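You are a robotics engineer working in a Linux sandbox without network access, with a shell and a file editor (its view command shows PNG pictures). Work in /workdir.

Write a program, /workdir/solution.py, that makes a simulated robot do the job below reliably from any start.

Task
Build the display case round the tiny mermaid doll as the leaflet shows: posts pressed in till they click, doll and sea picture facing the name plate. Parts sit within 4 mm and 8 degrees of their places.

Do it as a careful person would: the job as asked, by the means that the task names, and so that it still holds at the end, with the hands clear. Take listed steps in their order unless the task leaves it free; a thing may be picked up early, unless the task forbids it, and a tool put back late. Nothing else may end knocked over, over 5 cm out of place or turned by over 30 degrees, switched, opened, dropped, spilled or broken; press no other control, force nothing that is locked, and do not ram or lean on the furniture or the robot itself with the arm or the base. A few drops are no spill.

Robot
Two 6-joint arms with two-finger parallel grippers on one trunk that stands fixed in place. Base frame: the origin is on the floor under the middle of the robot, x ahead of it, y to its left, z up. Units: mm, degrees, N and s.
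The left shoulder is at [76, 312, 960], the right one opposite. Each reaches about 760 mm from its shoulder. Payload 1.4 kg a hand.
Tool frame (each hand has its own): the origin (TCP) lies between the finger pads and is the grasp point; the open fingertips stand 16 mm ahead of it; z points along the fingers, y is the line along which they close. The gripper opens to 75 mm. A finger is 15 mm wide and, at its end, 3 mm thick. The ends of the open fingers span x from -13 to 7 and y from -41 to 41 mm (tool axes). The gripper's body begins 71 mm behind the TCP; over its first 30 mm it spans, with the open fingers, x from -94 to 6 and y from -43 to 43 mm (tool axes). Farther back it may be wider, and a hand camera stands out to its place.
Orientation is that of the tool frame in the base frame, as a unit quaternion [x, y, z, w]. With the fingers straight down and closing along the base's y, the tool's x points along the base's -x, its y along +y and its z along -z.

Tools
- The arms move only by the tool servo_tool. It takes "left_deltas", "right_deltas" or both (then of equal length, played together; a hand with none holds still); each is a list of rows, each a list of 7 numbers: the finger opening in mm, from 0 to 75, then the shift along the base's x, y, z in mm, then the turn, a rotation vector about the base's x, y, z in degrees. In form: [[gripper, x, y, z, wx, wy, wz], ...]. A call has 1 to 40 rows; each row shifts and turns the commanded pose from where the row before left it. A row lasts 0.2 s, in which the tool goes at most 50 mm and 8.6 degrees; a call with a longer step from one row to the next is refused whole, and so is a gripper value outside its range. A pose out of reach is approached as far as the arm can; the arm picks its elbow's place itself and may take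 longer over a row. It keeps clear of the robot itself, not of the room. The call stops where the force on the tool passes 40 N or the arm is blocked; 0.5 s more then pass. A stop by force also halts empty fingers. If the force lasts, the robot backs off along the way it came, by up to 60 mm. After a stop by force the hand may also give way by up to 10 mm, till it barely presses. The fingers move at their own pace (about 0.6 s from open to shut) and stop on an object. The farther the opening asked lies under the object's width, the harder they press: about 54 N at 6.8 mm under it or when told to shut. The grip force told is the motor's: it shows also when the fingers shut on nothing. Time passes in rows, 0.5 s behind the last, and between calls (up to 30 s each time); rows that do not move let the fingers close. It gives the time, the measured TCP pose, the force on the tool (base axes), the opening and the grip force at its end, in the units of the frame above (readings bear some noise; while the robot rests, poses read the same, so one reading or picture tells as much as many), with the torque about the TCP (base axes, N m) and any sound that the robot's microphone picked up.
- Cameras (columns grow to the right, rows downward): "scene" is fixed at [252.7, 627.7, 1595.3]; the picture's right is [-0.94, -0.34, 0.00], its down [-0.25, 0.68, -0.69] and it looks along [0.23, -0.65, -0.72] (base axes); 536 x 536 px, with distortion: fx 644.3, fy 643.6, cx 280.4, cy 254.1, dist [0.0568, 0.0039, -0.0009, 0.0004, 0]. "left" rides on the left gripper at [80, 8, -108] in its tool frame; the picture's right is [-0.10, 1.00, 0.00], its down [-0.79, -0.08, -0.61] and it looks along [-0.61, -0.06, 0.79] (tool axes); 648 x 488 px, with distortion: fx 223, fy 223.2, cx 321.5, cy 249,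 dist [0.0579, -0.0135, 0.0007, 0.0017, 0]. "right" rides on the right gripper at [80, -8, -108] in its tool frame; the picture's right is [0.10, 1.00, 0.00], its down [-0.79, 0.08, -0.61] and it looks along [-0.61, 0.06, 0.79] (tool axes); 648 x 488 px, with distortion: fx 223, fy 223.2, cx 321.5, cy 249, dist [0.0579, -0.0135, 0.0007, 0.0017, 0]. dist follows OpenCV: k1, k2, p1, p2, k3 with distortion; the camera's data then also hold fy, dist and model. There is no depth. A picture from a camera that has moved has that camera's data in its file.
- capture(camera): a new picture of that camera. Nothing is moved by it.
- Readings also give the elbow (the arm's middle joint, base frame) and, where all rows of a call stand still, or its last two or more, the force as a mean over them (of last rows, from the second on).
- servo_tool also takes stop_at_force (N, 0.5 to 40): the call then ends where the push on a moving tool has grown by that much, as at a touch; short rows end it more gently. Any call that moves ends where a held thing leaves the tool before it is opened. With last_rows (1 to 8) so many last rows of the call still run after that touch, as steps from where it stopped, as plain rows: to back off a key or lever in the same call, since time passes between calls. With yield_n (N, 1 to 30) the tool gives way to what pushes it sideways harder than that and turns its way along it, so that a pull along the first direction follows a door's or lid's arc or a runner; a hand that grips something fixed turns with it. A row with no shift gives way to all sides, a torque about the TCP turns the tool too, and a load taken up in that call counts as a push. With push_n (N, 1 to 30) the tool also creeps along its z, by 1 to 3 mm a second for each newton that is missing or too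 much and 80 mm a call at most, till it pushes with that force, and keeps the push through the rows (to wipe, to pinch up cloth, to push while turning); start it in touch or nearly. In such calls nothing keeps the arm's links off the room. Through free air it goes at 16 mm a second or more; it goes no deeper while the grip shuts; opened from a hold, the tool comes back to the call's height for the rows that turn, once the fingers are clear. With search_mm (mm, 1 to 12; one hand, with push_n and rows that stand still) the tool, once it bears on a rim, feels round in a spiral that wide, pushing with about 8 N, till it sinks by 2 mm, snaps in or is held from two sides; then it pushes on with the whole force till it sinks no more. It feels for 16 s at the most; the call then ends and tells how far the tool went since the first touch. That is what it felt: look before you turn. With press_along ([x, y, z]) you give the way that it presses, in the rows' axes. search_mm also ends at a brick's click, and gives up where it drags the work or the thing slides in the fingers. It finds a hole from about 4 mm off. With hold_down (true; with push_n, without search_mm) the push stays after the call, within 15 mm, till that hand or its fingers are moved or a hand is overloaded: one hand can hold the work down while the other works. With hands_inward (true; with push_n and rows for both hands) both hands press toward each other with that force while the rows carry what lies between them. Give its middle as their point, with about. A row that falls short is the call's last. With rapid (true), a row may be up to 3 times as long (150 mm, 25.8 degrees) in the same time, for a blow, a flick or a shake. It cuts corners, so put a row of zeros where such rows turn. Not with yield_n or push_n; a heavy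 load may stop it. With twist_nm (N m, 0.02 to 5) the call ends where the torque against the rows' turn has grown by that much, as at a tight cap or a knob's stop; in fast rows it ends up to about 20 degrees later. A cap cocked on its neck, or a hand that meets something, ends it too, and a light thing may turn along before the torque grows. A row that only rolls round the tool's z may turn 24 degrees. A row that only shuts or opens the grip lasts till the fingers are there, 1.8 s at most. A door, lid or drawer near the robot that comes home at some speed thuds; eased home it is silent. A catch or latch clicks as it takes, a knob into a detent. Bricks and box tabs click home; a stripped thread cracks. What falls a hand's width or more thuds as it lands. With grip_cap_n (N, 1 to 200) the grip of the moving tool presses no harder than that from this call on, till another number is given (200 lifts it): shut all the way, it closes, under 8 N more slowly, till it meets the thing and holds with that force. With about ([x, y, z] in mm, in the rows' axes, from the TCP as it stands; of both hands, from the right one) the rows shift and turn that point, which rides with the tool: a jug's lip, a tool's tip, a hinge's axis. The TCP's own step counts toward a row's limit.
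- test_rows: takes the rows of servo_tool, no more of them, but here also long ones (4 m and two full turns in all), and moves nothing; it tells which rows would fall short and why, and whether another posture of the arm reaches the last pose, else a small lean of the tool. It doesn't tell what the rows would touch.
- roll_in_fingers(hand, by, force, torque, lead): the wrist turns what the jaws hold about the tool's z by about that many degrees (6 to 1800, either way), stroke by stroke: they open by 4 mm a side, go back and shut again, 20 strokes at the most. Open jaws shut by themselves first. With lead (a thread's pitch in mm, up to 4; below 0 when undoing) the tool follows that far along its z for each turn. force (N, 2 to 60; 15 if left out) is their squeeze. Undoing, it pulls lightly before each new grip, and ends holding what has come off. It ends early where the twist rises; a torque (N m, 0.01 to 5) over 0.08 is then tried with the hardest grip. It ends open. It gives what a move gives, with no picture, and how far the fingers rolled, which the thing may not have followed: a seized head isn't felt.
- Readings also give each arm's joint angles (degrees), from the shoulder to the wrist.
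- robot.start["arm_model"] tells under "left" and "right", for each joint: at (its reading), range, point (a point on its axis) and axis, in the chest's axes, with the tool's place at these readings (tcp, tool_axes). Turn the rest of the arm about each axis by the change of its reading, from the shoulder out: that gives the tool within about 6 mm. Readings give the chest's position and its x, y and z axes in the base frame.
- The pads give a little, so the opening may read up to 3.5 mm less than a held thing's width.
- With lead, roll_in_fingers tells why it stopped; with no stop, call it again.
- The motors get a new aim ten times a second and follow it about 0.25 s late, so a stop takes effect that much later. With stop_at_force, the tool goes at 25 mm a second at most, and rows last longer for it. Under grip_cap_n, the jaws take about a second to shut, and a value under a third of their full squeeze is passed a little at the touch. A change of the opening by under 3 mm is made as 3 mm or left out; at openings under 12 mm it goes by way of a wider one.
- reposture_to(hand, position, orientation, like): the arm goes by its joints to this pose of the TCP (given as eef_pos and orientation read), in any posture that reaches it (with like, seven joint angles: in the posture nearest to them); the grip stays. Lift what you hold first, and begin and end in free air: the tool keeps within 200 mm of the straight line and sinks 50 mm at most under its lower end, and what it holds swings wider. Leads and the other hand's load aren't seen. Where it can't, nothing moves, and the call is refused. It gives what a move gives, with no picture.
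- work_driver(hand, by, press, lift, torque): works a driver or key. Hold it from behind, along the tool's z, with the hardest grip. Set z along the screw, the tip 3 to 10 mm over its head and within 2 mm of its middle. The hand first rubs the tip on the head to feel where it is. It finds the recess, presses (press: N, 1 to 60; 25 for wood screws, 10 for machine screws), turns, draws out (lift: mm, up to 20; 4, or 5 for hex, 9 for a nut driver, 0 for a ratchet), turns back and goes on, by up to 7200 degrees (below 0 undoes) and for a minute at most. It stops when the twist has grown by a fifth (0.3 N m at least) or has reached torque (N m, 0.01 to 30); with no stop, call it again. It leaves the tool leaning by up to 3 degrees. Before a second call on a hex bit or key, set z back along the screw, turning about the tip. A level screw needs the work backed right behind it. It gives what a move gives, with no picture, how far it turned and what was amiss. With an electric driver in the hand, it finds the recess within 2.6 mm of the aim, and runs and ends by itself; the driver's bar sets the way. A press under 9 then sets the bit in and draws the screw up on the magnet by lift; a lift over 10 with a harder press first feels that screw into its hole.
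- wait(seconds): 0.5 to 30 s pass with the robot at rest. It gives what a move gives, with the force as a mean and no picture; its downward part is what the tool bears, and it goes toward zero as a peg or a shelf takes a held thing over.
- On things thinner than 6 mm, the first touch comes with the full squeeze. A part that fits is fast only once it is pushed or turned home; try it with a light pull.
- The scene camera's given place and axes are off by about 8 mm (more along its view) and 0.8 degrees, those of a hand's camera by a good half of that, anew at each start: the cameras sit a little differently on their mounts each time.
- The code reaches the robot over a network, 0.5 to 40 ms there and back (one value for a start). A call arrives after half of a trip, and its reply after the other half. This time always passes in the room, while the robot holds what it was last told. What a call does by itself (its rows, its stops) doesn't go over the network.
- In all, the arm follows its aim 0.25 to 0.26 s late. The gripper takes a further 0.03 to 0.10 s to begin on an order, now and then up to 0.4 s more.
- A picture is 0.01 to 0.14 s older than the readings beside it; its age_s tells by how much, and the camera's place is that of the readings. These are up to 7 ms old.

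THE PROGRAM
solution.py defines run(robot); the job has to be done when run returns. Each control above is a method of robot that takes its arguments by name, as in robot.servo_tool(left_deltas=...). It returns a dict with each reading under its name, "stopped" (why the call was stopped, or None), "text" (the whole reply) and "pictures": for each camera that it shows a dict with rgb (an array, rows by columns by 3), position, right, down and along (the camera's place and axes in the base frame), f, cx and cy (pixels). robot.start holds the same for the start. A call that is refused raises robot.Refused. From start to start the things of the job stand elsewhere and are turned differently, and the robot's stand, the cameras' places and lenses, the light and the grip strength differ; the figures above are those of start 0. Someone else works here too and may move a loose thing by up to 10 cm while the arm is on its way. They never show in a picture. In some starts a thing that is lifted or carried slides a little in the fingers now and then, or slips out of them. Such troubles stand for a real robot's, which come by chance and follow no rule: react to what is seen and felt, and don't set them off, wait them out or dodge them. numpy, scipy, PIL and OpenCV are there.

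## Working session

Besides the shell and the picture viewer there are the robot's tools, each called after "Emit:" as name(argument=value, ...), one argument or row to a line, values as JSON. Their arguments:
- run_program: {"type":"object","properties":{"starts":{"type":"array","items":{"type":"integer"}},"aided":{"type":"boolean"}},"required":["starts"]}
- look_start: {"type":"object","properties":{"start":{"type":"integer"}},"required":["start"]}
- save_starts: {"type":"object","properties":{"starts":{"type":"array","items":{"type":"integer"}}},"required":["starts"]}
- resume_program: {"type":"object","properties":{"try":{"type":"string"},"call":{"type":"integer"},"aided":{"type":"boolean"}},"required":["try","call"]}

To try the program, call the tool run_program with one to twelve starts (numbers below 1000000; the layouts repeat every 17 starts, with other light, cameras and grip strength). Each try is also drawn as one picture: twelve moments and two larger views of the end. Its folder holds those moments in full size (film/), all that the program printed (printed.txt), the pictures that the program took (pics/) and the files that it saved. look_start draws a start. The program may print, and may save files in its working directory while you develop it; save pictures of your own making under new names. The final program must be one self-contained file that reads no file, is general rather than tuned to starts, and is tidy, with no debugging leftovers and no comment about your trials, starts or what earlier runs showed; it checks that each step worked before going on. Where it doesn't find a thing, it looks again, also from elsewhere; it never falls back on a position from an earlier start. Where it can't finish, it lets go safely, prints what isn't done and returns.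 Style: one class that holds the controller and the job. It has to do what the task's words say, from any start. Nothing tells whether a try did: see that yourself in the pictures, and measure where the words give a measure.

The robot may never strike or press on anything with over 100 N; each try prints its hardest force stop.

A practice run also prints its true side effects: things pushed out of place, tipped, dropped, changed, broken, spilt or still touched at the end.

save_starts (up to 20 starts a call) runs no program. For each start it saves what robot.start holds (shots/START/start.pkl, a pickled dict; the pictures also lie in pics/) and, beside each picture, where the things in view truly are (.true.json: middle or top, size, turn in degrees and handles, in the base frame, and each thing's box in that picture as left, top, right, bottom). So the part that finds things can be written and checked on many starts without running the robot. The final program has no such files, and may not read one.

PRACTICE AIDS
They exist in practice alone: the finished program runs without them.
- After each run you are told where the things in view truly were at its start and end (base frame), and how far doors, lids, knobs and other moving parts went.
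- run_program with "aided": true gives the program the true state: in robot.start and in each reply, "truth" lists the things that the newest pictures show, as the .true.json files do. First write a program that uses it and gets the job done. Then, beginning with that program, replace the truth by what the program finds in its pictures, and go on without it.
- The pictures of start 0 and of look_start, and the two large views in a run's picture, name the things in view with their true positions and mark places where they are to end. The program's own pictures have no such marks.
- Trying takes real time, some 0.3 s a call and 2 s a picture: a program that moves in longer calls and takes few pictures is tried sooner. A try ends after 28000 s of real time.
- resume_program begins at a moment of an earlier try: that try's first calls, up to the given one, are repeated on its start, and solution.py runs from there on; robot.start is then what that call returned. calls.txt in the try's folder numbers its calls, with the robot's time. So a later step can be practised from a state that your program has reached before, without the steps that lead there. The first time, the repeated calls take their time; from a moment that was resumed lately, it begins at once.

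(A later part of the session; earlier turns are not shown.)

```bash
cd /workdir && cat src/b_track.py
```

```text
class CaseBuilder:
    """The controller and the job."""

    def __init__(self, robot):
        self.robot = robot
        self.reading = robot.start
        self.cov = np.zeros((0, 0))
        self.clicked = False
        self.rack_home = np.eye(4)
        self.random = np.random.default_rng(1)
        self.arms = [self.new_arm("left", -1), self.new_arm("right", 1)]
        self.kit = {name: self.new_thing(name, name) for name in KIT}
        for name, kind, holder, pose in HELD:
            self.kit[name] = self.put(self.new_thing(name, kind), self.kit[holder], pose, HANDLING[kind].play)
        self.plinth = self.kit["plinth"]

    # ------------------------------------------------------------ what is known

    def new_slot(self, spread):
        """Makes room in the filter for quantities with the given uncertainties."""
        slot = np.arange(len(spread)) + len(self.cov)
        self.cov = np.pad(self.cov, (0, len(spread)))
        self.cov[slot, slot] = np.square(spread)
        return slot

    def new_arm(self, name, side):
        arm = Record(name=name, side=side, slot=self.new_slot(ARM_SPREAD), errors=np.zeros(len(ARM_SPREAD)),
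                     trail=np.zeros(6), opening=75.0, held=None, is_arm=True, missing=False, calibrated=False)
        arm.errors[SAG] = USUAL_SAG
        self.read_arm(arm)
        arm.aim = arm.home = arm.told
        arm.mount = inv(arm.told) @ picture(self.reading["pictures"][name]).told
        return arm

    def read_arm(self, arm):
        arm.joints = np.delete(self.reading[arm.name + "_joint angles"], 2)
        arm.loads = bending(arm.side, arm.joints)
        arm.told = frame(Rotation.from_quat(self.reading[arm.name + "_orientation"]).as_matrix(),
                         self.reading[arm.name + "_eef_pos"])
        arm.width = self.reading[arm.name + "_opening"]
        arm.force = np.array(self.reading[arm.name + "_force"])

    def other(self, arm):
        return self.arms[arm is self.arms[0]]

    def new_thing(self, name, kind):
        return Record(name=name, kind=kind, shape=SHAPES[kind], slot=self.new_slot(np.zeros(6)), parent=None, pose=np.eye(4),
                      is_arm=False, missing=True, built=False, misses=0, tally=np.zeros((2, 2)), front_known=kind not in FRONTS)

    def put(self, thing, parent, pose, spread, about=np.eye(4)):
        """Notes that a thing is at a pose in its parent (None: the room), forgetting where it was before."""
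        thing.parent, thing.pose, thing.missing = parent, pose, False
        self.cov[thing.slot] = self.cov[:, thing.slot] = 0
        self.loosen(thing, spread, about)
        return thing

    def root(self, thing):
        """What stands on the table, or the arm, that carries a thing."""
        return thing if thing.is_arm or thing.parent is None else self.root(thing.parent)

    def contents(self, holder):
        return [thing for thing in self.kit.values() if thing.parent is holder]

    def known(self):
        return [thing for thing in self.kit.values() if not self.root(thing).missing]

    def doubt(self, item, spread, about=np.eye(4)):
        """The covariance of a thing's moving by so much along and round the axes of a frame in it, or of an arm's joints."""
        cov, ways = np.zeros_like(self.cov), adjoint(about)
        cov[np.ix_(item.slot[:6], item.slot[:6])] = ways @ np.diag(np.square(spread) + 1e-6) @ ways.T
        return cov

    def loosen(self, thing, spread, about=np.eye(4)):
        self.cov = self.cov + self.doubt(thing, spread, about)

    def mishap(self, thing):
        """The covariance of what may happen to a thing unnoticed: a push, a slide in the fingers or a tilt in its slot."""
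        if thing.parent is None:
            return self.doubt(thing, (5, 5, 0, 0, 0, 10 if thing.shape.lumps else 4))
        if thing.parent.is_arm:
            return self.doubt(thing, (3, 0.5, 4, 3, 6, 4) if thing.kind in KIT else (4, 0.2, 4, 0.3, 6, 0.5), inv(thing.pose))
        if thing.parent.kind == "rack":
            return self.doubt(thing, (0, 0, 0, 2.5, 0, 0), shift(z=7))
        return self.doubt(thing, (1.5, 1.5, 3, 2.5, 2, 3)) * (thing.parent is self.plinth and not thing.built)

    def posture(self, arm, errors=None):
        """The arm's true joint angles."""
        errors = arm.errors if errors is None else errors
        return arm.joints + arm.trail + errors[OFFSET] + arm.loads @ errors[SAG] + errors[PLAY]

    def where(self, item, change=None):
        """The true pose of a thing or of an arm's tool, optionally after a change of the filter's state."""
        if item is None:
            return np.eye(4)
        if item.is_arm:
            errors = item.errors if change is None else item.errors + change[item.slot]
            return shift(z=errors[RISE]) @ chain(item.side, self.posture(item, errors))[0]
        pose = self.where(item.parent, change) @ item.pose
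        return pose if change is None else pose @ twist(change[item.slot])

    def lens(self, arm, change=None):
        """The camera's true pose in the tool frame."""
        return arm.mount @ twist((arm.errors if change is None else arm.errors + change[arm.slot])[MOUNT])

    def camera(self, arm, change=None):
        return self.where(arm, change) @ self.lens(arm, change)

    def ways(self, item):
        """How a thing, or an arm's tool, moves in the room with each quantity of the filter."""
        if item is None:
            return np.zeros((6, len(self.cov)))
        if item.is_arm:
            ways, joints = self.ways(None), adjoint(shift(*self.where(item)[:3, 3])) @ jacobian(item.side, self.posture(item))
            ways[:, item.slot] = np.c_[joints, np.zeros((6, 6)), joints @ item.loads, np.eye(6)[2], joints]
            return ways
        ways = self.ways(item.parent)
        ways[:, item.slot] = adjoint(self.where(item))
        return ways

    def camera_ways(self, arm):
        ways = self.ways(arm)
        ways[:, arm.slot[MOUNT]] = adjoint(self.camera(arm))
        return ways

    def accept(self, change, cov):
        self.cov = (cov + cov.T) / 2
        for arm in self.arms:
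            arm.errors = arm.errors + change[arm.slot]
        for thing in self.kit.values():
            thing.pose = thing.pose @ twist(change[thing.slot])

    # ------------------------------------------------------------ tracking

    def snap(self, arm):
        """A picture from a hand's camera, with that hand masked."""
        pic = picture(self.robot.capture(camera=arm.name)["pictures"][arm.name])
        pic.arm, pic.joints, pic.loads = arm, arm.joints, arm.loads
        arm.view = Record(**{**vars(pic), "rgb": None, "soft": None, "maps": None})
        self.mask_hand(pic)
        return pic

    def mask_hand(self, pic):
        back = inv(self.lens(pic.arm))
        body = [(x, y, z) for x in (-94, 12) for y in (-62, 0, 62) for z in (-66, -110)]
        finger = np.r_[FINGER, [[7, 30, -70], [-90, 30, -70], [-90, 0, -70], [7, 0, -70]]]
        pic.masked[:] = 0
        for points in [body] + [(finger + [0, pic.arm.width / 2, 0]) * [1, way, 1] for way in (-1, 1)]:
            blot(pic.masked, pic, carry(back, points))
        pic.masked[int(project(pic, carry(back, (12, 0, -90)))[1]):] = 1
        pic.masked[:] = cv2.dilate(pic.masked, np.ones((7, 7), np.uint8))

    def hand_boxes(self, arm):
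        """Boxes in the tool frame that enclose fingers, body, wrist and camera."""
        boxes = [((-96, -48, -105), (10, 48, -68)), ((-90, -40, -290), (0, 40, -100)), ((0, -22, -135), (98, 22, -92))]
        for back, thick, low, high in ((-15, 6, 2, 17), (-33, 10, -16, 2), (-58, 19, -40, -16), (-88, 30, -70, -40)):
            near, far = arm.width / 2, arm.width / 2 + thick
            boxes += [((back, near, low), (8, far, high)), ((back, -far, low), (8, -near, high))]
        return [(np.array(low, float), np.array(high, float)) for low, high in boxes]

    def unhidden(self, pic, camera, points, poses, own=None, through_panes=True):
        """Which points of the room the camera has in view."""
        seen = in_view(pic, carry(inv(camera), points))
        screens = [(poses[t.name], t.shape.boxes, -0.4 if t is own else 0.2 if own and (t is own.parent or t.parent is own) else 1.0)
                   for t in self.known() if not ((t.shape.clear and through_panes) or (t is own and t.shape.lumps))]
        screens.append((poses["other hand"], self.hand_boxes(self.other(pic.arm)), 2.0))
        for pose, boxes, pad in screens + [(np.eye(4), TRUNK[:1], 3.0)]:
            back = inv(pose)
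            seen[seen] = ~behind(carry(back, camera[:3, 3]), carry(back, points[seen]), boxes, pad)
        return seen

    def poses(self, pic):
        return {**{thing.name: self.where(thing) for thing in self.known()}, "other hand": self.where(self.other(pic.arm))}

    def targets(self, pic, things):
        """For each of the things that shows in the picture: its edges in view and how its pose there follows the state."""
        camera, camera_ways, poses, targets = self.camera(pic.arm), self.camera_ways(pic.arm), self.poses(pic), []
        for thing in things:
            edges, back = thing.shape.edges, inv(poses[thing.name])
            eye = carry(back, camera[:3, 3])
            sight = eye - edges[:, :3]
            cosines = np.array([(sight * edges[:, k:k + 3]).sum(1) for k in (6, 9)]) / norm(sight)
            facing = cosines.prod(0) < 0 if thing.shape.clear else cosines.max(0) > 0.03
            edges = edges[facing & (norm(sight) < 650)]
            if thing.shape.lumps:
                edges = outline(thing.shape.lumps, eye, edges)
            edges = edges[self.unhidden(pic, camera, carry(poses[thing.name], edges[:, :3]), poses, thing)]
            if len(edges) >= 12:
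                targets.append(Record(thing=thing, edges=edges, tinted=thing.shape.clear, ways=adjoint(back) @ (self.ways(thing) - camera_ways),
                                      pose_of=lambda change, thing=thing: inv(self.camera(pic.arm, change)) @ self.where(thing, change)))
        return targets

    def scout(self, pic, targets, cov):
        """A first change of state that brings the targets' edges onto the picture's, from as far as the covariance allows."""
        unchanged = np.zeros(len(cov))
        values, vectors = np.linalg.eigh(cov)
        root = vectors * np.sqrt(np.maximum(values, 0))
        every = 1 + sum(len(target.edges) for target in targets) // 500
        look = lambda reach: [edge_peaks(pic, target.pose_of(unchanged), target.edges[::every], reach, target.tinted) for target in targets]
        ways = np.vstack([slope @ target.ways for target, (slope, _, _) in zip(targets, look(0))]) @ root
        spread = np.percentile(norm(ways), 90)
        if spread < 0.6:
            return unchanged
        values, vectors = np.linalg.eigh(ways.T @ ways / len(ways))
        vectors = vectors[:, values > 0.01]
        _, places, strengths = map(np.vstack, zip(*look(min(3 * spread + 3, 30))))
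        return root @ vectors @ best_alignment(ways @ vectors, places, strengths, self.random)

    def fit(self, pic, targets, prior, start=None):
        """Fits the state to the targets' edges. Gives its change, its covariance and the share of edge points in place."""
        change = self.scout(pic, targets, prior) if start is None else start
        owners = np.repeat(range(len(targets)), [len(target.edges) for target in targets])
        for reach in (2.5, 1.5):
            found = [edge_peaks(pic, target.pose_of(change), target.edges, reach, target.tinted) for target in targets]
            slopes, places, strengths = map(np.vstack, zip(*found))
            slopes = np.vstack([slopes[owners == k] @ target.ways for k, target in enumerate(targets)])
            best = np.arange(len(slopes)), (np.sqrt(strengths) * np.exp(-0.5 * (places / (0.8 * reach)) ** 2)).argmax(1)
            miss, weight = places[best] + slopes @ change, trust(strengths[best])
            for scale in np.array([1, 0.6, 0.4, 0.4]) * reach:
                weighted = slopes.T * (weight / (1 + ((miss - slopes @ change) / scale) ** 2) ** 2)
                cov = np.linalg.solve(np.eye(len(prior)) + prior @ (weighted @ slopes), prior)
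                change = cov @ (weighted @ miss)
        matched = (np.abs(miss - slopes @ change) < 0.8) * np.minimum(2 * weight, 1)
        return Record(change=change, cov=cov, prior=prior, share=matched.mean(),
                      shares=np.bincount(owners, matched) / np.bincount(owners))

    def fit_or_doubt(self, pic, targets, doubt):
        """Fits the state; where that goes badly, and clearly better with a further doubt, it gives the latter fit."""
        plain = self.fit(pic, targets, self.cov)
        if plain.share > 0.78 or not doubt.any():
            return plain
        loose = self.fit(pic, targets, self.cov + doubt)
        needed = plain.share + 0.05 + 10 / sum(len(target.edges) for target in targets)
        return loose if loose.share > max(needed, 0.55) else plain

    def calibrate_camera(self, pic):
        """Finds where the camera sits from the outline of its own fingers."""
        arm, edges = pic.arm, finger_shape(pic.arm.width).edges
        pic.masked[:] = 0
        steps = grid(span(13, 1), span(13, 1), span(16, 2))
        arm.errors[MOUNT][:3] = steps[edge_score(pic, twists(np.c_[-steps, 0 * steps]) @ inv(arm.mount), edges[::2]).argmax()]
        fingers = Record(edges=edges, tinted=False, pose_of=lambda change: inv(self.lens(arm, change)),
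                         ways=adjoint(inv(self.where(arm))) @ (self.ways(arm) - self.camera_ways(arm)))
        fit = self.fit(pic, [fingers], self.cov, np.zeros(len(self.cov)))
        if fit.share > 0.6:
            self.accept(fit.change, fit.cov)

    def track(self, pic, things=None):
        """Updates the state from a picture: from all that matches well together, then from each other thing by itself.

        Tallies in each thing the edge points that showed to this camera and those that matched.
        """
        things, side = things or self.known(), int(pic.arm.side > 0)
        for thing in things:
            thing.tally[side] = 0
        targets = self.targets(pic, things)
        if not targets:
            return
        doubts = [self.mishap(root) / 4 for root in self.known() if root.parent is None and root.name in [self.root(t.thing).name for t in targets]]
        fit = self.fit_or_doubt(pic, targets, self.doubt(pic.arm, [0.35] * 6) + sum(doubts))
        good = [target for target, share in zip(targets, fit.shares) if share > 0.7]
        rest = [target.thing for target, share in zip(targets, fit.shares) if share <= 0.7]
        for target, share in zip(targets, fit.shares):
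            target.thing.tally[side] = len(target.edges) * np.array([1, share])
        if good:
            fit = self.fit(pic, good, fit.prior, fit.change) if rest else fit
            self.accept(fit.change, fit.cov)
        for thing in rest:
            for target in self.targets(pic, [thing]):
                fit = self.fit_or_doubt(pic, [target], self.mishap(thing))
                thing.tally[side] = len(target.edges) * np.array([1, fit.share])
                if fit.share > 0.55:
                    self.accept(fit.change, fit.cov)

    def match(self, thing, unseen=0.0, arm=None):
        """What share of the edges of a thing and its contents lay in place in an arm's last picture, or in the better of both."""
        tally = sum(member.tally for member in [thing] + self.contents(thing))
        tally = tally[[int(arm.side > 0)]] if arm else tally
        return max((matched / shown for shown, matched in tally if shown >= max(25, tally.max() / 4)), default=unseen)
```

```bash
cd /workdir && cat src/c_move.py src/d_plan.py
```

```text
    # ------------------------------------------------------------ moving

    def command(self, arm, aims):
        """Moves one arm's commanded pose through the aims, a row for each. Gives why it ended early, or None."""
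        poses = [arm.aim] + aims
        rows = [[float(arm.opening), *map(float, gap(a, b))] for a, b in zip(poses, aims)]
        self.reading = self.robot.servo_tool(**{arm.name + "_deltas": rows})
        self.clicked |= bool(re.search("heard.*(snap|click)", self.reading["text"]))
        for each in self.arms:
            before = each.joints
            self.read_arm(each)
            each.trail = np.clip(each.trail + before - each.joints, -BACKLASH, BACKLASH)
            kept = np.exp(-np.abs(each.joints - before) / 0.3 - 0.1 * (each is arm))
            slot = each.slot[PLAY]
            each.errors[PLAY] *= kept
            self.cov[slot] *= kept[:, None]
            self.cov[:, slot] *= kept
            self.cov[slot, slot] += (1 - kept ** 2) * PLAY_SPREAD ** 2
        arm.aim = arm.told if self.reading["stopped"] else aims[-1]
        short = re.search(r"\(row (\d+):.*short by ([\d.]+) mm and ([\d.]+) degrees", self.reading["text"])
        if short and not self.reading["stopped"]:
            back = gap(poses[int(short[1])], poses[int(short[1]) - 1])
            share = (float(short[2]) + float(short[3])) / (norm(back[:3]) + norm(back[3:]) + 1e-6)
            arm.aim = stepped(poses[int(short[1])], back * min(share, 1))
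        return self.reading["stopped"] or short and short[0]

    def play(self, arm, readings, rest=1):
        """Leads the motors' aim through joint readings and then rests for some rows. Gives why it ended early, or None."""
        aims = [arm.aim]
        for joints in readings:
            last = aims[-1]
            step = gap(last, chain(arm.side, np.clip(joints, JOINT_LOW + 1, JOINT_HIGH - 1))[0])
            count = int(max(norm(step[:3]) / 48, norm(step[3:]) / 8.4)) + 1
            aims += [stepped(last, step * k / count) for k in range(1, count + 1)]
        aims = aims[1:] + aims[-1:] * rest
        return next(filter(None, (self.command(arm, aims[k:k + 40]) for k in range(0, len(aims), 40))), None)

    def reach(self, arm, pose):
        """The true joint angles that put the tool at a pose."""
        return solve(arm.side, shift(z=-arm.errors[RISE]) @ pose)

    def readings_at(self, arm, posture):
        return posture - arm.trail - arm.errors[OFFSET] - bending(arm.side, posture) @ arm.errors[SAG]

    def droop(self, arm, joints):
        """How far the joints hang from the motors' aim, by their own weight and that of what the hand holds."""
        if not arm.held:
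            return DROOP
        return DROOP + yielding(jacobian(arm.side, joints, arm.held.pose), -HANDLING[arm.held.kind].weight * UP)

    def lead(self, arm):
        """How far the motors aim ahead of the joints."""
        return solve(arm.side, arm.aim) - arm.joints + self.droop(arm, arm.joints)

    def follow(self, arm, postures, rest=2):
        """Goes through postures, aiming ahead of each by the friction of the joints that move."""
        lead, aims, last = np.clip(self.lead(arm), -FRICTION, FRICTION), [], arm.joints
        for posture in postures:
            joints = self.readings_at(arm, posture)
            share = np.clip(np.abs(joints - last) / 0.3, 0, 1)
            lead = lead + share * (0.9 * FRICTION * np.sign(joints - last) - lead)
            aims.append(joints + lead - self.droop(arm, joints))
            last = joints
        return self.play(arm, aims, rest)

    def line(self, arm, start, end, pace):
        """Postures along a straight line of poses, so many mm apart at most, the start left out."""
        step = gap(start, end)
        count = int(max(norm(step[:3]), 4 * norm(step[3:])) / pace) + 1
        return np.array([self.reach(arm, stepped(start, step * k / count)) for k in range(1, count + 1)])

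    def glide(self, arm, pose, pace=15.0):
        return self.follow(arm, self.line(arm, self.where(arm), pose, pace))

    def settle(self, arm, pose, point=(0, 0, 0), within=(1, 1, 1), tries=8):
        """Nudges the joints through their friction till a point of the tool frame is where the pose has it.

        Gives how far it is off in the end, as a multiple of what is allowed.
        """
        within = np.r_[within, 0.8, 0.8, 0.8]
        spot = shift(*point)
        for _ in range(tries):
            miss = gap(self.where(arm) @ spot, pose @ spot) / within
            if np.abs(miss).max() < 1:
                break
            ways = jacobian(arm.side, arm.joints, spot) / within[:, None]
            step = np.linalg.solve(ways.T @ ways + 0.6 * np.eye(6), ways.T @ miss)
            lead, way = self.lead(arm), np.sign(step) * (np.abs(step) > 0.06)
            lead = np.where(way == 0, lead, way * np.maximum(way * lead, 0.65 * FRICTION))
            step += way * BACKLASH + np.abs(way) * arm.trail
            self.play(arm, [arm.joints + 0.85 * step + lead - self.droop(arm, arm.joints)])
        return np.abs(gap(self.where(arm) @ spot, pose @ spot) / within).max()

    def press(self, arm, pose, force, way=-UP, rows=2):
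        """Pushes at a pose with a force along a way. Each motor aims ahead by its share of the load, so the soft wrist keeps its line."""
        posture = self.reach(arm, pose)
        ways = jacobian(arm.side, posture)
        moving = np.clip(np.linalg.solve(ways, np.r_[way, 0, 0, 0]) / 0.05, -1, 1)
        lead = yielding(ways, force * way) + 0.6 * FRICTION * moving * (force > 0)
        return self.play(arm, np.linspace(solve(arm.side, arm.aim), self.readings_at(arm, posture) + lead - DROOP, rows + 1)[1:])

    def set_fingers(self, arm, opening):
        arm.opening = opening
        self.play(arm, [])

    # ------------------------------------------------------------ keeping clear

    def body(self, arm, postures, opening, load=None):
        """Middles and radii of balls that fill an arm in each posture, with a load (its shape and pose in the tool)."""
        poses, places = chain(arm.side, np.array(postures))
        balls = hand_balls(opening)
        if load:
            balls = np.r_[balls, np.c_[carry(load[1], load[0].balls[:, :3]), load[0].balls[:, 3]]]
        links = np.concatenate([np.linspace(a, b, 5) for a, b in zip(places[:2], places[1:])]).transpose(1, 0, 2)
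        return (np.concatenate([links, carry_by_each(poses, balls[:, :3])], 1) + arm.errors[RISE] * UP,
                np.r_[[46] * links.shape[1], balls[:, 3]])

    def load(self, arm):
        return arm.held and (arm.held.shape, arm.held.pose)

    def surroundings(self, arm, skip=(), with_arm=True):
        """What an arm has to keep clear of: the things that stand about but those to skip, the leaflet and the robot."""
        things = [thing for thing in self.known() if not self.root(thing).is_arm]
        boxes = [(inv(self.where(thing)), *box) for thing in things if thing.name not in skip for box in thing.shape.boxes]
        boxes += [(np.eye(4), *box) for box in TRUNK]
        spots = np.array([self.where(thing)[:3, 3] for thing in things]).reshape(-1, 3)
        if self.plinth.front_known:
            back = inv(self.where(self.plinth))
            foot = max(carry(back, spots)[:, 1].max(initial=0) + 100, 290)
            boxes.append((back, np.array([-500, foot, 0]), np.array([500, foot + 300, 280])))
        other = self.other(arm)
        return Record(boxes=boxes, spots=spots[:, :2], floor=TABLE + 140 * any(thing.missing for thing in self.kit.values()),
                      arms=[self.body(other, [self.posture(other)], other.width, self.load(other))] * with_arm)

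    def clearance(self, arm, postures, around, opening=None, load=None):
        """For each posture, the least distance to the surroundings. Away from the kit, unknown things may stand."""
        middles, radii = self.body(arm, postures, max(arm.width, arm.opening) if opening is None else opening, load)
        away = np.min(norm(middles[:, 9:, None, :2] - around.spots), -1, initial=1000)
        least = (middles[:, 9:, 2] - radii[9:] - np.maximum(TABLE + np.clip(away - 150, 0, 110), around.floor)).min(1)
        for back, low, high in around.boxes:
            least = np.minimum(least, (box_distance(carry(back, middles[:, 7:]), low, high) - radii[7:]).min(1))
        for others, other_radii in around.arms:
            others, other_radii = others[:, other_radii > 3].reshape(-1, 3), np.tile(other_radii[other_radii > 3], len(others))
            apart = cdist(middles.reshape(-1, 3), others) - other_radii
            least = np.minimum(least, (apart.min(1).reshape(len(middles), -1) - radii).min(1) - 45)
        return least

    def route(self, arm, end):
        """Postures that lead clear of everything to the given one, or None. Two random trees grow till they meet."""
        around, load, start = self.surroundings(arm), self.load(arm), self.posture(arm)
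        ends = np.array([start, end])
        at_ends = self.clearance(arm, ends, around, load=load)

        def upright(postures):
            return (chain(arm.side, postures)[0] @ load[1])[:, 2, 2].min() if load else 1

        def free(a, b, margin):
            postures = between(a, b, 14)
            need = np.minimum(margin, (at_ends - 2 + 0.1 * norm((postures[:, None] - ends) * LEVER)).min(1))
            return upright(postures) > min(0.85, upright(ends) - 0.1) and (self.clearance(arm, postures, around, load=load) > need).all()

        low = np.maximum(ends.min(0) - 35, JOINT_LOW + [6, 6, 12, 6, 6, 6] + arm.errors[OFFSET])
        high = np.minimum(ends.max(0) + 35, JOINT_HIGH - 6 + arm.errors[OFFSET])
        trees, corners = ([[start]], [[end]]), None
        for turn in range(1500):
            margin = 22 - turn / 120
            own, others = trees[turn % 2], trees[1 - turn % 2]
            nearest = lambda tree, posture: min(tree, key=lambda branch: norm((branch[-1] - posture) * LEVER))
            branch = own[0]
            if turn:
                wish = self.random.uniform(low, high)
                branch = nearest(own, wish)
                step = between(branch[-1], wish, self.random.uniform(50, 200))[0]
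                if not free(branch[-1], step, margin):
                    continue
                branch = branch + [step]
                own.append(branch)
            rest = nearest(others, branch[-1])
            if free(branch[-1], rest[-1], margin):
                corners = (branch + rest[::-1])[::1 - 2 * (turn % 2)]
                break
        if corners is None:
            return None
        path = np.vstack([start] + [between(a, b, 7) for a, b in zip(corners, corners[1:])])
        for _ in range(40 * (len(corners) > 2)):
            i, j = sorted(self.random.integers(-4, len(path) + 4, 2).clip(0, len(path) - 1))
            if j > i + 3 and free(path[i], path[j], margin):
                path = np.vstack([path[:i + 1], between(path[i], path[j], 7), path[j + 1:]])
        time = np.cumsum(1 / np.clip(self.clearance(arm, path, around, load=load) / 7, 2, 6))
        return path[np.searchsorted(time, np.linspace(0, time[-1], int(time[-1]) + 2)[1:] - 1e-9)]

    def travel(self, arm, pose):
        """Takes the tool to a pose by a clear way, slowly where it is tight. Tells whether it got there."""
        other = self.other(arm)
        for mover, goal in ((arm, pose), (other, other.home), (arm, pose)):
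            if mover is arm or not mover.held:
                path = self.route(mover, self.reach(mover, goal))
                if path is not None and not self.follow(mover, path) and mover is arm:
                    return True
                if arm.held and not self.holds(arm):
                    break
        return False

    def room(self, arm, poses):
        """Degrees left to the joints' limits, at the worst of the poses (each may be an array of alternatives)."""
        return joint_room(self.reach(arm, np.array(poses)) - arm.errors[OFFSET]).min(0)

    def viewpoint(self, arm, points, poses, avoid, facing=None, own=None, rises=(20, 35, 50, 65), afresh=False):
        """How good the best look at points in the room is, and the tool's pose for it (None if there is none).

        It keeps clear of the bodies to avoid; facing is a level direction along which the look is best.
        """
        middle, options = points.mean(0), []
        for bearing, rise, distance, aside in grid(np.arange(0, 360, 15), rises, (190, 240, 300, 400), (-25, 0, 25)):
            pose = hand_pose((0, 0, 0), bearing + aside, 72 - rise)
            sight = carry(spin(z=bearing) @ spin(y=rise), (1, 0, 0))
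            pose[:3, 3] = middle - distance * sight - (pose @ arm.mount)[:3, 3]
            worth = (1 if facing is None else 0.15 + abs(sight @ facing)) / (distance + abs(aside))
            options.append((worth * (self.random.uniform(0.6, 1) if afresh else 1), pose))
        if not afresh:
            sight = middle - self.camera(arm)[:3, 3]
            worth = (1 if facing is None else 0.15 + abs(sight @ facing) / norm(sight)) / max(norm(sight), 190)
            options.append((1.3 * worth, self.where(arm)))
        around, best = self.surroundings(arm, with_arm=False), (0, None)
        around.arms = avoid
        for worth, pose in sorted(options, key=lambda option: -option[0]):
            if worth < best[0]:
                break
            if self.room(arm, [pose]) > 8 and self.clearance(arm, [self.reach(arm, pose)], around, 75)[0] > 22:
                seen = np.mean([self.unhidden(arm.view, pose @ self.lens(arm), points, poses, own, clear) for clear in (True, False)])
                best = max(best, (worth * (0.02 + 0.98 * seen ** 2), pose), key=lambda option: option[0])
        return best

    def choose(self, things, base, place, sliding=False):
        """The best way to take one of the things to a place in the base's axes: thing, arm, grip and goal; or None."""
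        options = []
        for thing, arm in product(things, self.arms):
            how, start = HANDLING["rack" if sliding else thing.kind], self.where(thing)
            rises = how.depths + 24
            at_start = self.room(arm, [start @ how.grips, raised(start @ how.grips, rises)])
            for goal in (place @ spin(z=turn) for turn in how.turns):
                ends = self.where(base) @ goal @ how.grips
                at_goal = self.room(arm, [ends, raised(ends, np.maximum(rises, how.entry + 10))])
                options += [Record(thing=thing, arm=arm, grip=how.grips[k], rise=rises[k], base=base, goal=goal, how=how, entry=how.entry,
                                   rooms=(at_start[k], at_goal[k]), worth=how.likings[k] - 40 / at_start[k] - 60 / at_goal[k] - 3 * thing.misses)
                            for k in np.flatnonzero(np.minimum(at_start, at_goal) > 1.5)]
        best, arounds = None, {}
        for plan in sorted(options, key=lambda plan: -plan.worth):
            if best and plan.worth < best.worth:
                break
            arm, thing = plan.arm, plan.thing
            ends = np.array([self.where(thing), self.goal(plan)]) @ plan.grip
            if thing.name not in arounds:
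                skipped = [thing.parent] + self.contents(thing.parent) if sliding else [thing]
                arounds[thing.name] = self.surroundings(arm, [t.name for t in skipped], with_arm=False), self.surroundings(arm, with_arm=False)
            around, all_round = arounds[thing.name]
            postures = self.reach(arm, np.concatenate([raised(ends, z) for z in (0, 15, plan.rise / 2, plan.rise)]))
            plan.clear = self.clearance(arm, postures[:2], around, plan.how.widths[0]).min()
            if plan.clear > 2:
                plan.clear = min(plan.clear, self.clearance(arm, postures, around, plan.how.opening).min())
            if sliding and plan.clear > 2:
                plan.clear = min(plan.clear, self.clearance(arm, postures[::2], all_round, plan.how.opening).min() + 4,
                                 self.clearance(arm, self.line(arm, *ends, 15), around, plan.how.opening).min())
            plan.worth -= 60 / np.clip(plan.clear, 1, 15) - 4
            if plan.clear > 2 and (not best or plan.worth > best.worth):
                best = plan
        return best
```

```bash
cd /workdir && cat src/e_find.py src/dev_base.py; cat mk2.sh lg.sh sm.py clean.sh ed.py
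```

```text
    # ------------------------------------------------------------ finding things

    def search(self, album, thing, near=None, radius=0.0):
        """The likeliest pose of a thing on the table, anywhere or near a pose, and its best colour score in any one picture."""
        family = [(part, part.pose) for part in self.contents(thing)] + [(thing, np.eye(4))]
        groups = [probes(group.colour, carry(pose, group.points), group.normals @ pose[:3, :3].T)
                  for member, pose in family for group in PROBES[member.kind]]
        edges = np.vstack([edges_in(pose, member.shape.edges[::2 if member is thing else 5]) for member, pose in family])
        views = [(pic, inv(self.camera(Record(**{**vars(pic.arm), "joints": pic.joints, "loads": pic.loads})))) for pic in album]
        for pic, view in views:
            pic.claimed[:] = 0
            for other in self.known():
                for low, high in other.shape.boxes * (other.kind in ("plinth", "lid", "post") and self.root(other) is not thing):
                    blot(pic.claimed, pic, carry(view @ self.where(other), grid(*zip(low - 2, high + 2))))

        def colours(poses):
            return np.array([colour_score(pic, view @ poses, groups) for pic, view in views])

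        def outlines(poses):
            return (colours(poses) ** 2 * [edge_score(pic, view @ poses, edges) for pic, view in views]).sum(0)

        about = shift(*groups[0].points[0])
        if near is None:
            spots = grid(np.arange(120, 820, 4), span(760, 4), (TABLE + about[2, 3],))
        else:
            spots = grid(span(radius + norm(about[:2, 3]), 3), span(radius + norm(about[:2, 3]), 3), (about[2, 3],)) + near[:3, 3]
        chance = sum(in_view(pic, carry(view, spots)) * likeness(pic, groups[0].colour, carry(view, spots)) for pic, view in views)
        chance = (chance / (chance.max() + 1e-9)) ** 4 + 1e-9
        count = int(np.clip(200 * chance.sum(), 2000, 15000))
        poses = hinge(2, self.random.uniform(0, 360, count))
        poses[:, :3, 3] = spots[self.random.choice(len(spots), count, p=chance / chance.sum())]
        poses = hunt(lambda poses: (colours(poses) ** 2).sum(0), poses @ inv(about), about, (5, 5, 0, 0, 0, 12), self.random, (1, 0.6, 0.4))
        if not thing.shape.lumps:
            poses = hunt(outlines, poses, about, (3, 3, 0, 0, 0, 5), self.random)
        turns = {"plinth": (0, 90, 180, 270), "lid": (0, 90, 180, 270)}.get(thing.kind, (0,))
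        if thing.kind == "plinth" and self.contents(thing):
            turns = (0,)
        best = min((poses[0] @ spin(z=turn) for turn in turns), key=lambda pose: abs(heading(inv(thing.pose) @ pose)))
        return best, colours(best[None]).max()

    def stand(self, thing, pose, spread=1.0):
        """Notes that a thing stands on the table, about at a pose."""
        self.put(thing, None, pose, np.multiply((4, 4, 0, 0, 0, 12 if thing.shape.lumps else 3), spread))

    def belief(self):
        return self.cov.copy(), [(arm, arm.errors) for arm in self.arms], [(t, t.pose, t.missing) for t in self.kit.values()]

    def return_to(self, belief):
        self.cov = belief[0]
        for arm, errors in belief[1]:
            arm.errors = errors
        for thing, pose, missing in belief[2]:
            thing.pose, thing.missing = pose, missing

    def try_out(self, thing, pose, pics):
        """Takes a thing to stand at a pose, if its edges bear that out in the pictures."""
        before = self.belief()
        self.stand(thing, pose)
        for member in [thing] + self.contents(thing):
            member.tally[:] = 0
        for pic in pics:
            self.track(pic, [thing] + self.contents(thing))
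        if self.match(thing) > 0.55:
            return True
        self.return_to(before)
        return False

    def calibrate_arm(self, pic):
        """Learns from the plinth, which is easiest to find, how an arm differs from its readings. Tells whether it did."""
        plinth, before = self.plinth, self.belief()
        pose, score = self.search([pic], plinth) if plinth.missing else self.search([pic], plinth, plinth.pose, 90)
        if score < 0.55:
            return False
        if plinth.missing:
            self.stand(plinth, pose, 8)
        else:
            ways = adjoint(inv(plinth.pose)) @ (self.ways(plinth) - self.camera_ways(pic.arm))
            gain = self.cov @ ways.T @ np.linalg.inv(ways @ self.cov @ ways.T + 9 * np.eye(6))
            self.accept(gain @ untwist(inv(plinth.pose) @ pose), self.cov - gain @ ways @ self.cov)
        self.track(pic)
        if self.match(plinth) > 0.75 and plinth.tally.max() > 150:
            return True
        self.return_to(before)
        return False

    def glance(self, arm):
        """Takes a picture and learns from it."""
        pic = self.snap(arm)
        for thing in self.kit.values():
            thing.tally[:] = 0
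        if arm.calibrated:
            self.track(pic)
        else:
            arm.calibrated = self.calibrate_arm(pic)
        if arm.calibrated:
            self.find_fronts(pic)
        return pic

    def find_fronts(self, pic):
        """Tells, if the picture shows it, which side of the plinth has the name plate and which of the backdrop the picture."""
        for thing in self.known():
            if not thing.front_known and self.match(thing) > 0.55:
                turns, groups = FRONTS[thing.kind]
                scores = colour_score(pic, inv(self.camera(pic.arm)) @ self.where(thing) @ hinge(2, np.array(turns)), groups)
                if scores.max() > 0.6 and np.sort(scores)[-2] < 0.52:
                    self.put(thing, thing.parent, thing.pose @ spin(z=turns[scores.argmax()]), HANDLING[thing.kind].play if thing.parent else (1, 1, 0, 0, 0, 0.5))
                    thing.front_known = True

    def close_look(self, thing):
        """Takes a free hand to where it sees a thing well. Gives that arm, or None."""
        low, high = np.min([box[0] for box in thing.shape.boxes], 0), np.max([box[1] for box in thing.shape.boxes], 0)
        points = carry(self.where(thing), grid(*zip(low, high + 60 * UP * bool(self.contents(thing)))))
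        options = []
        for arm in self.arms:
            if arm.calibrated and not arm.held:
                poses = {**self.poses(arm.view), **{t.name: shift() for t in [thing] + self.contents(thing)}}
                avoid = self.surroundings(arm).arms
                options.append((*self.viewpoint(arm, points, poses, avoid, rises=(25, 35, 50), afresh=True), arm))
        _, pose, arm = max(options, key=lambda option: option[0], default=(0, None, None))
        return arm if pose is not None and self.travel(arm, pose) else None

    def find(self, thing, album):
        """Seeks a missing thing in the album's pictures, and makes sure of it from close by."""
        pose, score = self.search(album, thing)
        if score > 0.42:
            self.stand(thing, pose)
            arm = self.close_look(thing)
            thing.missing = True
            if arm:
                album.append(self.glance(arm))
                pose, score = self.search(album[-1:] if thing.shape.lumps else album, thing, pose, 35)
                if score > 0.48 and self.try_out(thing, pose, album[-1:]):
                    self.find_fronts(album[-1])

    def survey(self):
        """Looks from one place after another till it knows where all of the kit is and which way it faces."""
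        album = [self.snap(arm) for arm in self.arms if arm.calibrated]
        for count, (side, place, azimuth, lean) in enumerate(OUTLOOKS):
            arm = self.arms[side > 0]
            if not arm.held and self.travel(arm, hand_pose(place + self.random.normal(0, 15, 3) * (count >= len(OUTLOOKS)), azimuth, lean)):
                album.append(self.glance(arm))
            usable = [pic for pic in album if pic.arm.calibrated][-7:]
            for thing in self.kit.values():
                if thing.missing and len(usable) >= 4:
                    self.find(thing, usable)
            if all(thing.front_known and not thing.missing for thing in self.kit.values()):
                return
        raise RuntimeError("I can't make out the " + ", ".join(t.name for t in self.kit.values() if t.missing or not t.front_known))

    def look(self, *arms):
        """Looks with the given hands' cameras, or with both. Gives the pictures."""
        for arm in self.arms:
            if arm.held:
                self.loosen(arm.held, (0.4, 0.1, 0.4, 0.15, 0.4, 0.15), inv(arm.held.pose))
        pics = [self.snap(arm) for arm in arms or self.arms]
        for thing in self.kit.values():
            thing.tally[:] = 0
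        for pic in sorted(pics, key=lambda pic: not pic.arm.held):
            self.track(pic)
        return pics

    def all_in_place(self, needed):
        """Looks whether the things stand where they were, and finds those that don't. Tells whether the needed one did."""
        pics, needed = self.look(), self.root(needed)
        was = self.where(needed)
        for thing in self.known():
            of_use = thing.kind not in ("rack", "block") or self.contents(thing)
            if thing.parent is None and of_use and self.match(thing, thing is not needed) < 0.5:
                pose, score = self.search(pics, thing, thing.pose, 125)
                if not (score > 0.5 and self.try_out(thing, pose, pics)) and thing is needed:
                    thing.missing = True
        if needed.missing:
            self.survey()
            return False
        return np.abs(gap(was, self.where(needed))).max() < 8

import zlib, pickle, os, sys, time, traceback
np.set_printoptions(precision=2, suppress=True, linewidth=200)
LOG = open('log.txt', 'w')
JLOG = open('joints.txt', 'w')
def say(*a): print(*a, file=LOG, flush=True)
class Spy:
    def __init__(s, robot): s.r = robot; s.start = robot.start; s.truth = robot.start.get('truth')
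    def __getattr__(s, n): return getattr(s.r, n)
    def capture(s, **k):
        r = s.r.capture(**k); s.truth = r.get('truth'); return r
TN = {'plinth': 'case plinth', 'lid': 'case lid', 'doll': 'tiny mermaid doll', 'block': 'post block', 'rack': 'slotted block', 'post': 'grooved post', 'pane': 'clear pane', 'backdrop': 'sea backdrop'}
MID = {'plinth': 11, 'lid': 19.5, 'doll': 48.5, 'block': 9, 'rack': 10, 'post': 63, 'pane': 56.5, 'backdrop': 56.5}
class Dev(CaseBuilder):
    shots = 0; base = 0; seen = None
    def __init__(s, robot): super().__init__(Spy(robot))
    def state(s): return {k: v for k, v in s.__dict__.items() if k not in ('robot', 'reading')}
    def snap(s, arm):
        pic = super().snap(arm); s.shots += 1; pic.n = s.shots; pic.call = s.robot._n + s.base; pic.truth = s.robot.truth
        st = s.state(); sh = [(t, t.shape) for t in s.kit.values()]
        for t, _ in sh: t.shape = None
        open(f'shot{pic.n:03d}.pkl', 'wb').write(zlib.compress(pickle.dumps((st, {k: v for k, v in pic.__dict__.items() if k not in ('soft', 'maps', 'claimed', 'rgb')} | {'png': cv2.imencode('.png', pic.rgb)[1]})), 1))
        for t, x in sh: t.shape = x
        s.seen = s.seen or {}
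        for t in pic.truth or []:
            if t['name'] in [TN[k] for k in KIT] + ['sea backdrop']:
                o = s.seen.get(t['name'])
                if o and norm(np.subtract(o['centre'], t['centre'])) > 6 and not any(a.held and TN[a.held.kind] == t["name"] or a.opening == 0 and not a.held for a in s.arms): say('TRUE MOVE', t['name'], o['centre'], o['yaw'], '->', t['centre'], t['yaw'], t['tilt'])
                s.seen[t['name']] = t
        return pic
    def errors(s, pics):
        out = []; T = [t for p in pics for t in p.truth or []]
        if not T or s.plinth.missing or 'case plinth' not in s.seen: return ''
        tp = s.seen['case plinth']; TP = shift(*tp['centre'][:2], TABLE) @ spin(z=tp['yaw'])
        B = min((s.where(s.plinth) @ spin(z=k) for k in (0, 90, 180, 270)), key=lambda P: abs(heading(inv(TP) @ P))); fix = TP @ inv(B)
        for t in s.known():
            c = [u for u in T if u['name'] == TN[t.kind]]
            if not c or (t.kind in ('post', 'pane') and not t.tally.any()): continue
            P = fix @ s.where(t); m = carry(P, (0, 0, MID[t.kind])); u = min(c, key=lambda u: norm(m - u['centre'])); d = m - u['centre']
            dy = wrap(heading(P) - u['yaw'], {'doll': 360, 'backdrop': 360, 'rack': 180, 'block': 180, 'pane': 180}.get(t.kind, 90))
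            if norm(d) > (4 if t.parent and t.parent.is_arm else 6) or (abs(dy) > 5 and u['tilt'] < 20): out.append(f"{t.name}{d.round()}y{dy:.0f}t{u['tilt']}")
        return ' OFF ' + ' '.join(out) if out else ''
    def track(s, pic, things=None):
        s.loose = []; super().track(pic, things); i = int(pic.arm.side > 0)
        print('P', i, pic.n, *pic.arm.errors[PLAY].round(3), *np.sqrt(np.diag(s.cov)[pic.arm.slot[PLAY]]).round(3), file=JLOG, flush=True)
        say('  track', f"{pic.arm.name[0]}{pic.n}", ' '.join(f"{t.name.replace(' ', '')}:{100 * t.tally[i, 1] / t.tally[i, 0]:.0f}" for t in things or s.kit.values() if t.tally[i, 0]), *s.loose, s.errors([pic]))
    def fit_or_doubt(s, pic, targets, doubt):
        r = super().fit_or_doubt(pic, targets, doubt)
        if r.prior is not s.cov: s.loose.append('LOOSE:' + (targets[0].thing.name + str(r.change[targets[0].thing.slot].round().astype(int)) if len(targets) == 1 else 'all'))
        return r
    def command(s, arm, rows):
        r = super().command(arm, rows)
        print('J', arm.name[0], *np.r_[s.arms[0].joints, s.arms[1].joints].round(2), file=JLOG, flush=True)
        extra = [l for l in s.reading['text'].split('\n') if not l.startswith(('left_', 'right_', 'time', 'chest', 'left joints', 'right joints', 'stops so far', 'truth'))]
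        say(f"   #{s.robot._n + s.base} t={s.reading['time']} {arm.name[0]} n={len(rows)} p={s.where(arm)[:3,3].round(1)} lag={gap(arm.told, arm.aim).round(1)} F={arm.force} w={arm.width}")
        if extra or r: say('TEXT', *extra, r or '')
        return r
    def do_step(s, name, *a):
        s.checkpoint(name.replace(' ', '_')); say('=====', name, s.reading['time']); super().do_step(name, *a)
    def checkpoint(s, name):
        pickle.dump(s.state(), open(f'ck_{name}.pkl', 'wb')); say('CHECKPOINT', name, 'call', s.robot._n + s.base)
def resume(robot, path, call, cls=None):
    b = (cls or Dev).__new__(cls or Dev); b.__dict__.update(pickle.load(open('/workdir/runs/' + path, 'rb'))); b.robot = Spy(robot); b.reading = robot.start; b.base = call - 1
    for t in b.kit.values(): t.shape = SHAPES[t.kind]
    for a in b.arms:
        j = a.joints; b.read_arm(a); assert np.abs(j - a.joints).max() < 1, 'wrong resume point'
    return b
def gripinfo(g):
    z = g[:3, 2]; az = np.degrees(np.arctan2(-g[0, 1], g[1, 1]))
    return f"az{az:.0f} ln{np.degrees(np.arctan2(z[0]*np.cos(np.radians(az))+z[1]*np.sin(np.radians(az)),-z[2])):.0f} x{g[0,3]:.0f} z{g[2,3]:.0f}"
def fmt(x):
    if isinstance(x, Record):
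        if hasattr(x, 'grip'): return f"[{x.thing.name} {x.arm.name} {gripinfo(x.grip)} rooms {np.round(x.rooms)} clear {x.clear:.0f} worth {x.worth:.1f}]"
        return getattr(x, 'name', None) or f"pic{getattr(x, 'n', '')}"
    if isinstance(x, np.ndarray): return f'{x[:3, 3].round(1)}y{heading(x):.0f}' if x.shape == (4, 4) else str(x) if x.size < 8 else f'<{x.shape}>'
    if isinstance(x, (float, np.floating)): return f'{x:.2f}'
    if isinstance(x, (list, tuple)): return '(' + ','.join(map(fmt, x)) + ')' if len(x) < 9 else '<list>'
    if isinstance(x, dict): return '<dict>'
    return getattr(x, '__name__', None) or str(x)
def traced(name):
    f = getattr(CaseBuilder, name)
    def g(s, *a, **k):
        plan = a[0] if a and isinstance(a[0], Record) and hasattr(a[0], 'grip') else None
        t0 = time.process_time(); r = f(s, *a, **k)
        say(f'{name}({",".join(map(fmt, a[bool(plan):]))}) -> {fmt(r)} cpu{time.process_time() - t0:.0f}', 'astray ' + str(s.astray(plan).round(1)) if plan else '')
        return r
    setattr(Dev, name, g)
for n in 'choose route viewpoint pick lift align lower seat_post seat_pane set_down place seen_in_place arrange_rack bring slide_rack search try_out close_look all_in_place find_in_hand'.split():
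    if hasattr(CaseBuilder, n): traced(n)
def verdict(b):
    T = b.robot.capture(camera='scene').get('truth')
    if not T: return
    for a in b.arms: T = T + [t for t in b.robot.capture(camera=a.name).get('truth') if not any(u['centre'] == t['centre'] for u in T)]
    tp = [t for t in T if t['name'] == 'case plinth'][0]; TP = shift(*tp['centre'][:2], TABLE) @ spin(z=tp['yaw']); out = []; ok = True
    for name, kind, place in STEPS:
        G = TP @ place; m = carry(G, (0, 0, MID[kind])); c = [u for u in T if u['name'] == TN[kind]]
        if not c: out.append(name + ' unseen'); continue
        u = min(c, key=lambda u: norm(m - u['centre'])); d = carry(inv(G), u['centre']) - (0, 0, MID[kind]); dy = wrap(u['yaw'] - heading(G), {'doll': 360, 'backdrop': 360, 'pane': 180}.get(kind, 90))
        bad = norm(d) > 3.5 or abs(dy) > 7 or u['tilt'] > 5; ok &= not bad
        if bad or norm(d) > 1.8 or abs(dy) > 2.5 or u['tilt'] > 1: out.append(f"{name}{d.round(1)}y{dy:.0f}t{u['tilt']}")
    say('VERDICT', 'PASS' if ok else 'FAIL', *out); print('VERDICT', 'PASS' if ok else 'FAIL', *out)
def run(robot):
    b = Dev(robot)
    try: b.run()
    except Exception: say('CRASH', traceback.format_exc()); raise
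    say('END', b.reading['time'], sum(t.built for t in b.kit.values())); verdict(b)
#!/bin/bash
cd /workdir; cat $(ls src/[a-y]_*.py) "$@" > solution.py; python3 -m py_compile solution.py
#!/bin/bash
# lg.sh RUN : condensed log
for d in runs/$1*; do echo "## $d"; grep -v '^  track\|^   #\|^route\|^viewpoint\|^CHECK' $d/log.txt | cut -c1-${2:-170}; done
# sm.py RUN : one line per step
import sys,glob,re
for d in sorted(glob.glob(f'runs/{sys.argv[1]}*')):
    print('##',d); line=''; n=0
    for l in open(d+'/log.txt'):
        ok='-> True' in l
        if l.startswith('====='): print(line); line=l[6:].strip()+': '
        elif l.startswith('pick('): line+='P' if ok else 'p'
        elif l.startswith(('seat_','set_down')): line+='S' if ok else 's'
        elif l.startswith('slide_rack'): line+='R' if ok else 'r'
        elif l.startswith('seen_in'): line+='V' if ok else 'v'
        elif l.startswith('lift') and not ok: line+='l'
        elif l.startswith('all_in_place') and not ok: line+='m'
        elif l.startswith('search'): line+='?'
        elif l.startswith('close_look'): line+='c'
        elif l.startswith('route') and '-> None' in l: line+='x'
        elif l.startswith('choose') and '-> None' in l: line+='-'
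        elif l.startswith('  track'): line+='o'*(' OFF ' in l)+'L'*('LOOSE' in l)
        elif l.startswith('TEXT') and 'snap' not in l: line+=' ['+l[5:70].strip()+'] '
        elif l.startswith(('TRUE','END','VERD','CRASH')): line+='\n   '+l.strip()[:200]+'\n   '
    print(line)
#!/bin/bash
rm -rf /workdir/runs/*/pics; df -h /workdir | tail -1
def sub(f,a,b,n=1):
    f=f if '/' in f or f.endswith('.py') else [g for g in __import__('glob').glob('src/'+f+'*')][0]
    s=open(f).read(); assert s.count(a)>=1,(f,a); assert n!=1 or s.count(a)==1,('several',f,a); open(f,'w').write(s.replace(a,b))
def block(f,start,end,new):
    """replace from the line that starts with `start` up to (not including) `end`"""
    f=f if '/' in f else [g for g in __import__('glob').glob('src/'+f+'*')][0]
    s=open(f).read(); i=s.index(start); j=s.index(end,i+1) if end else len(s); open(f,'w').write(s[:i]+new+s[j:])
```

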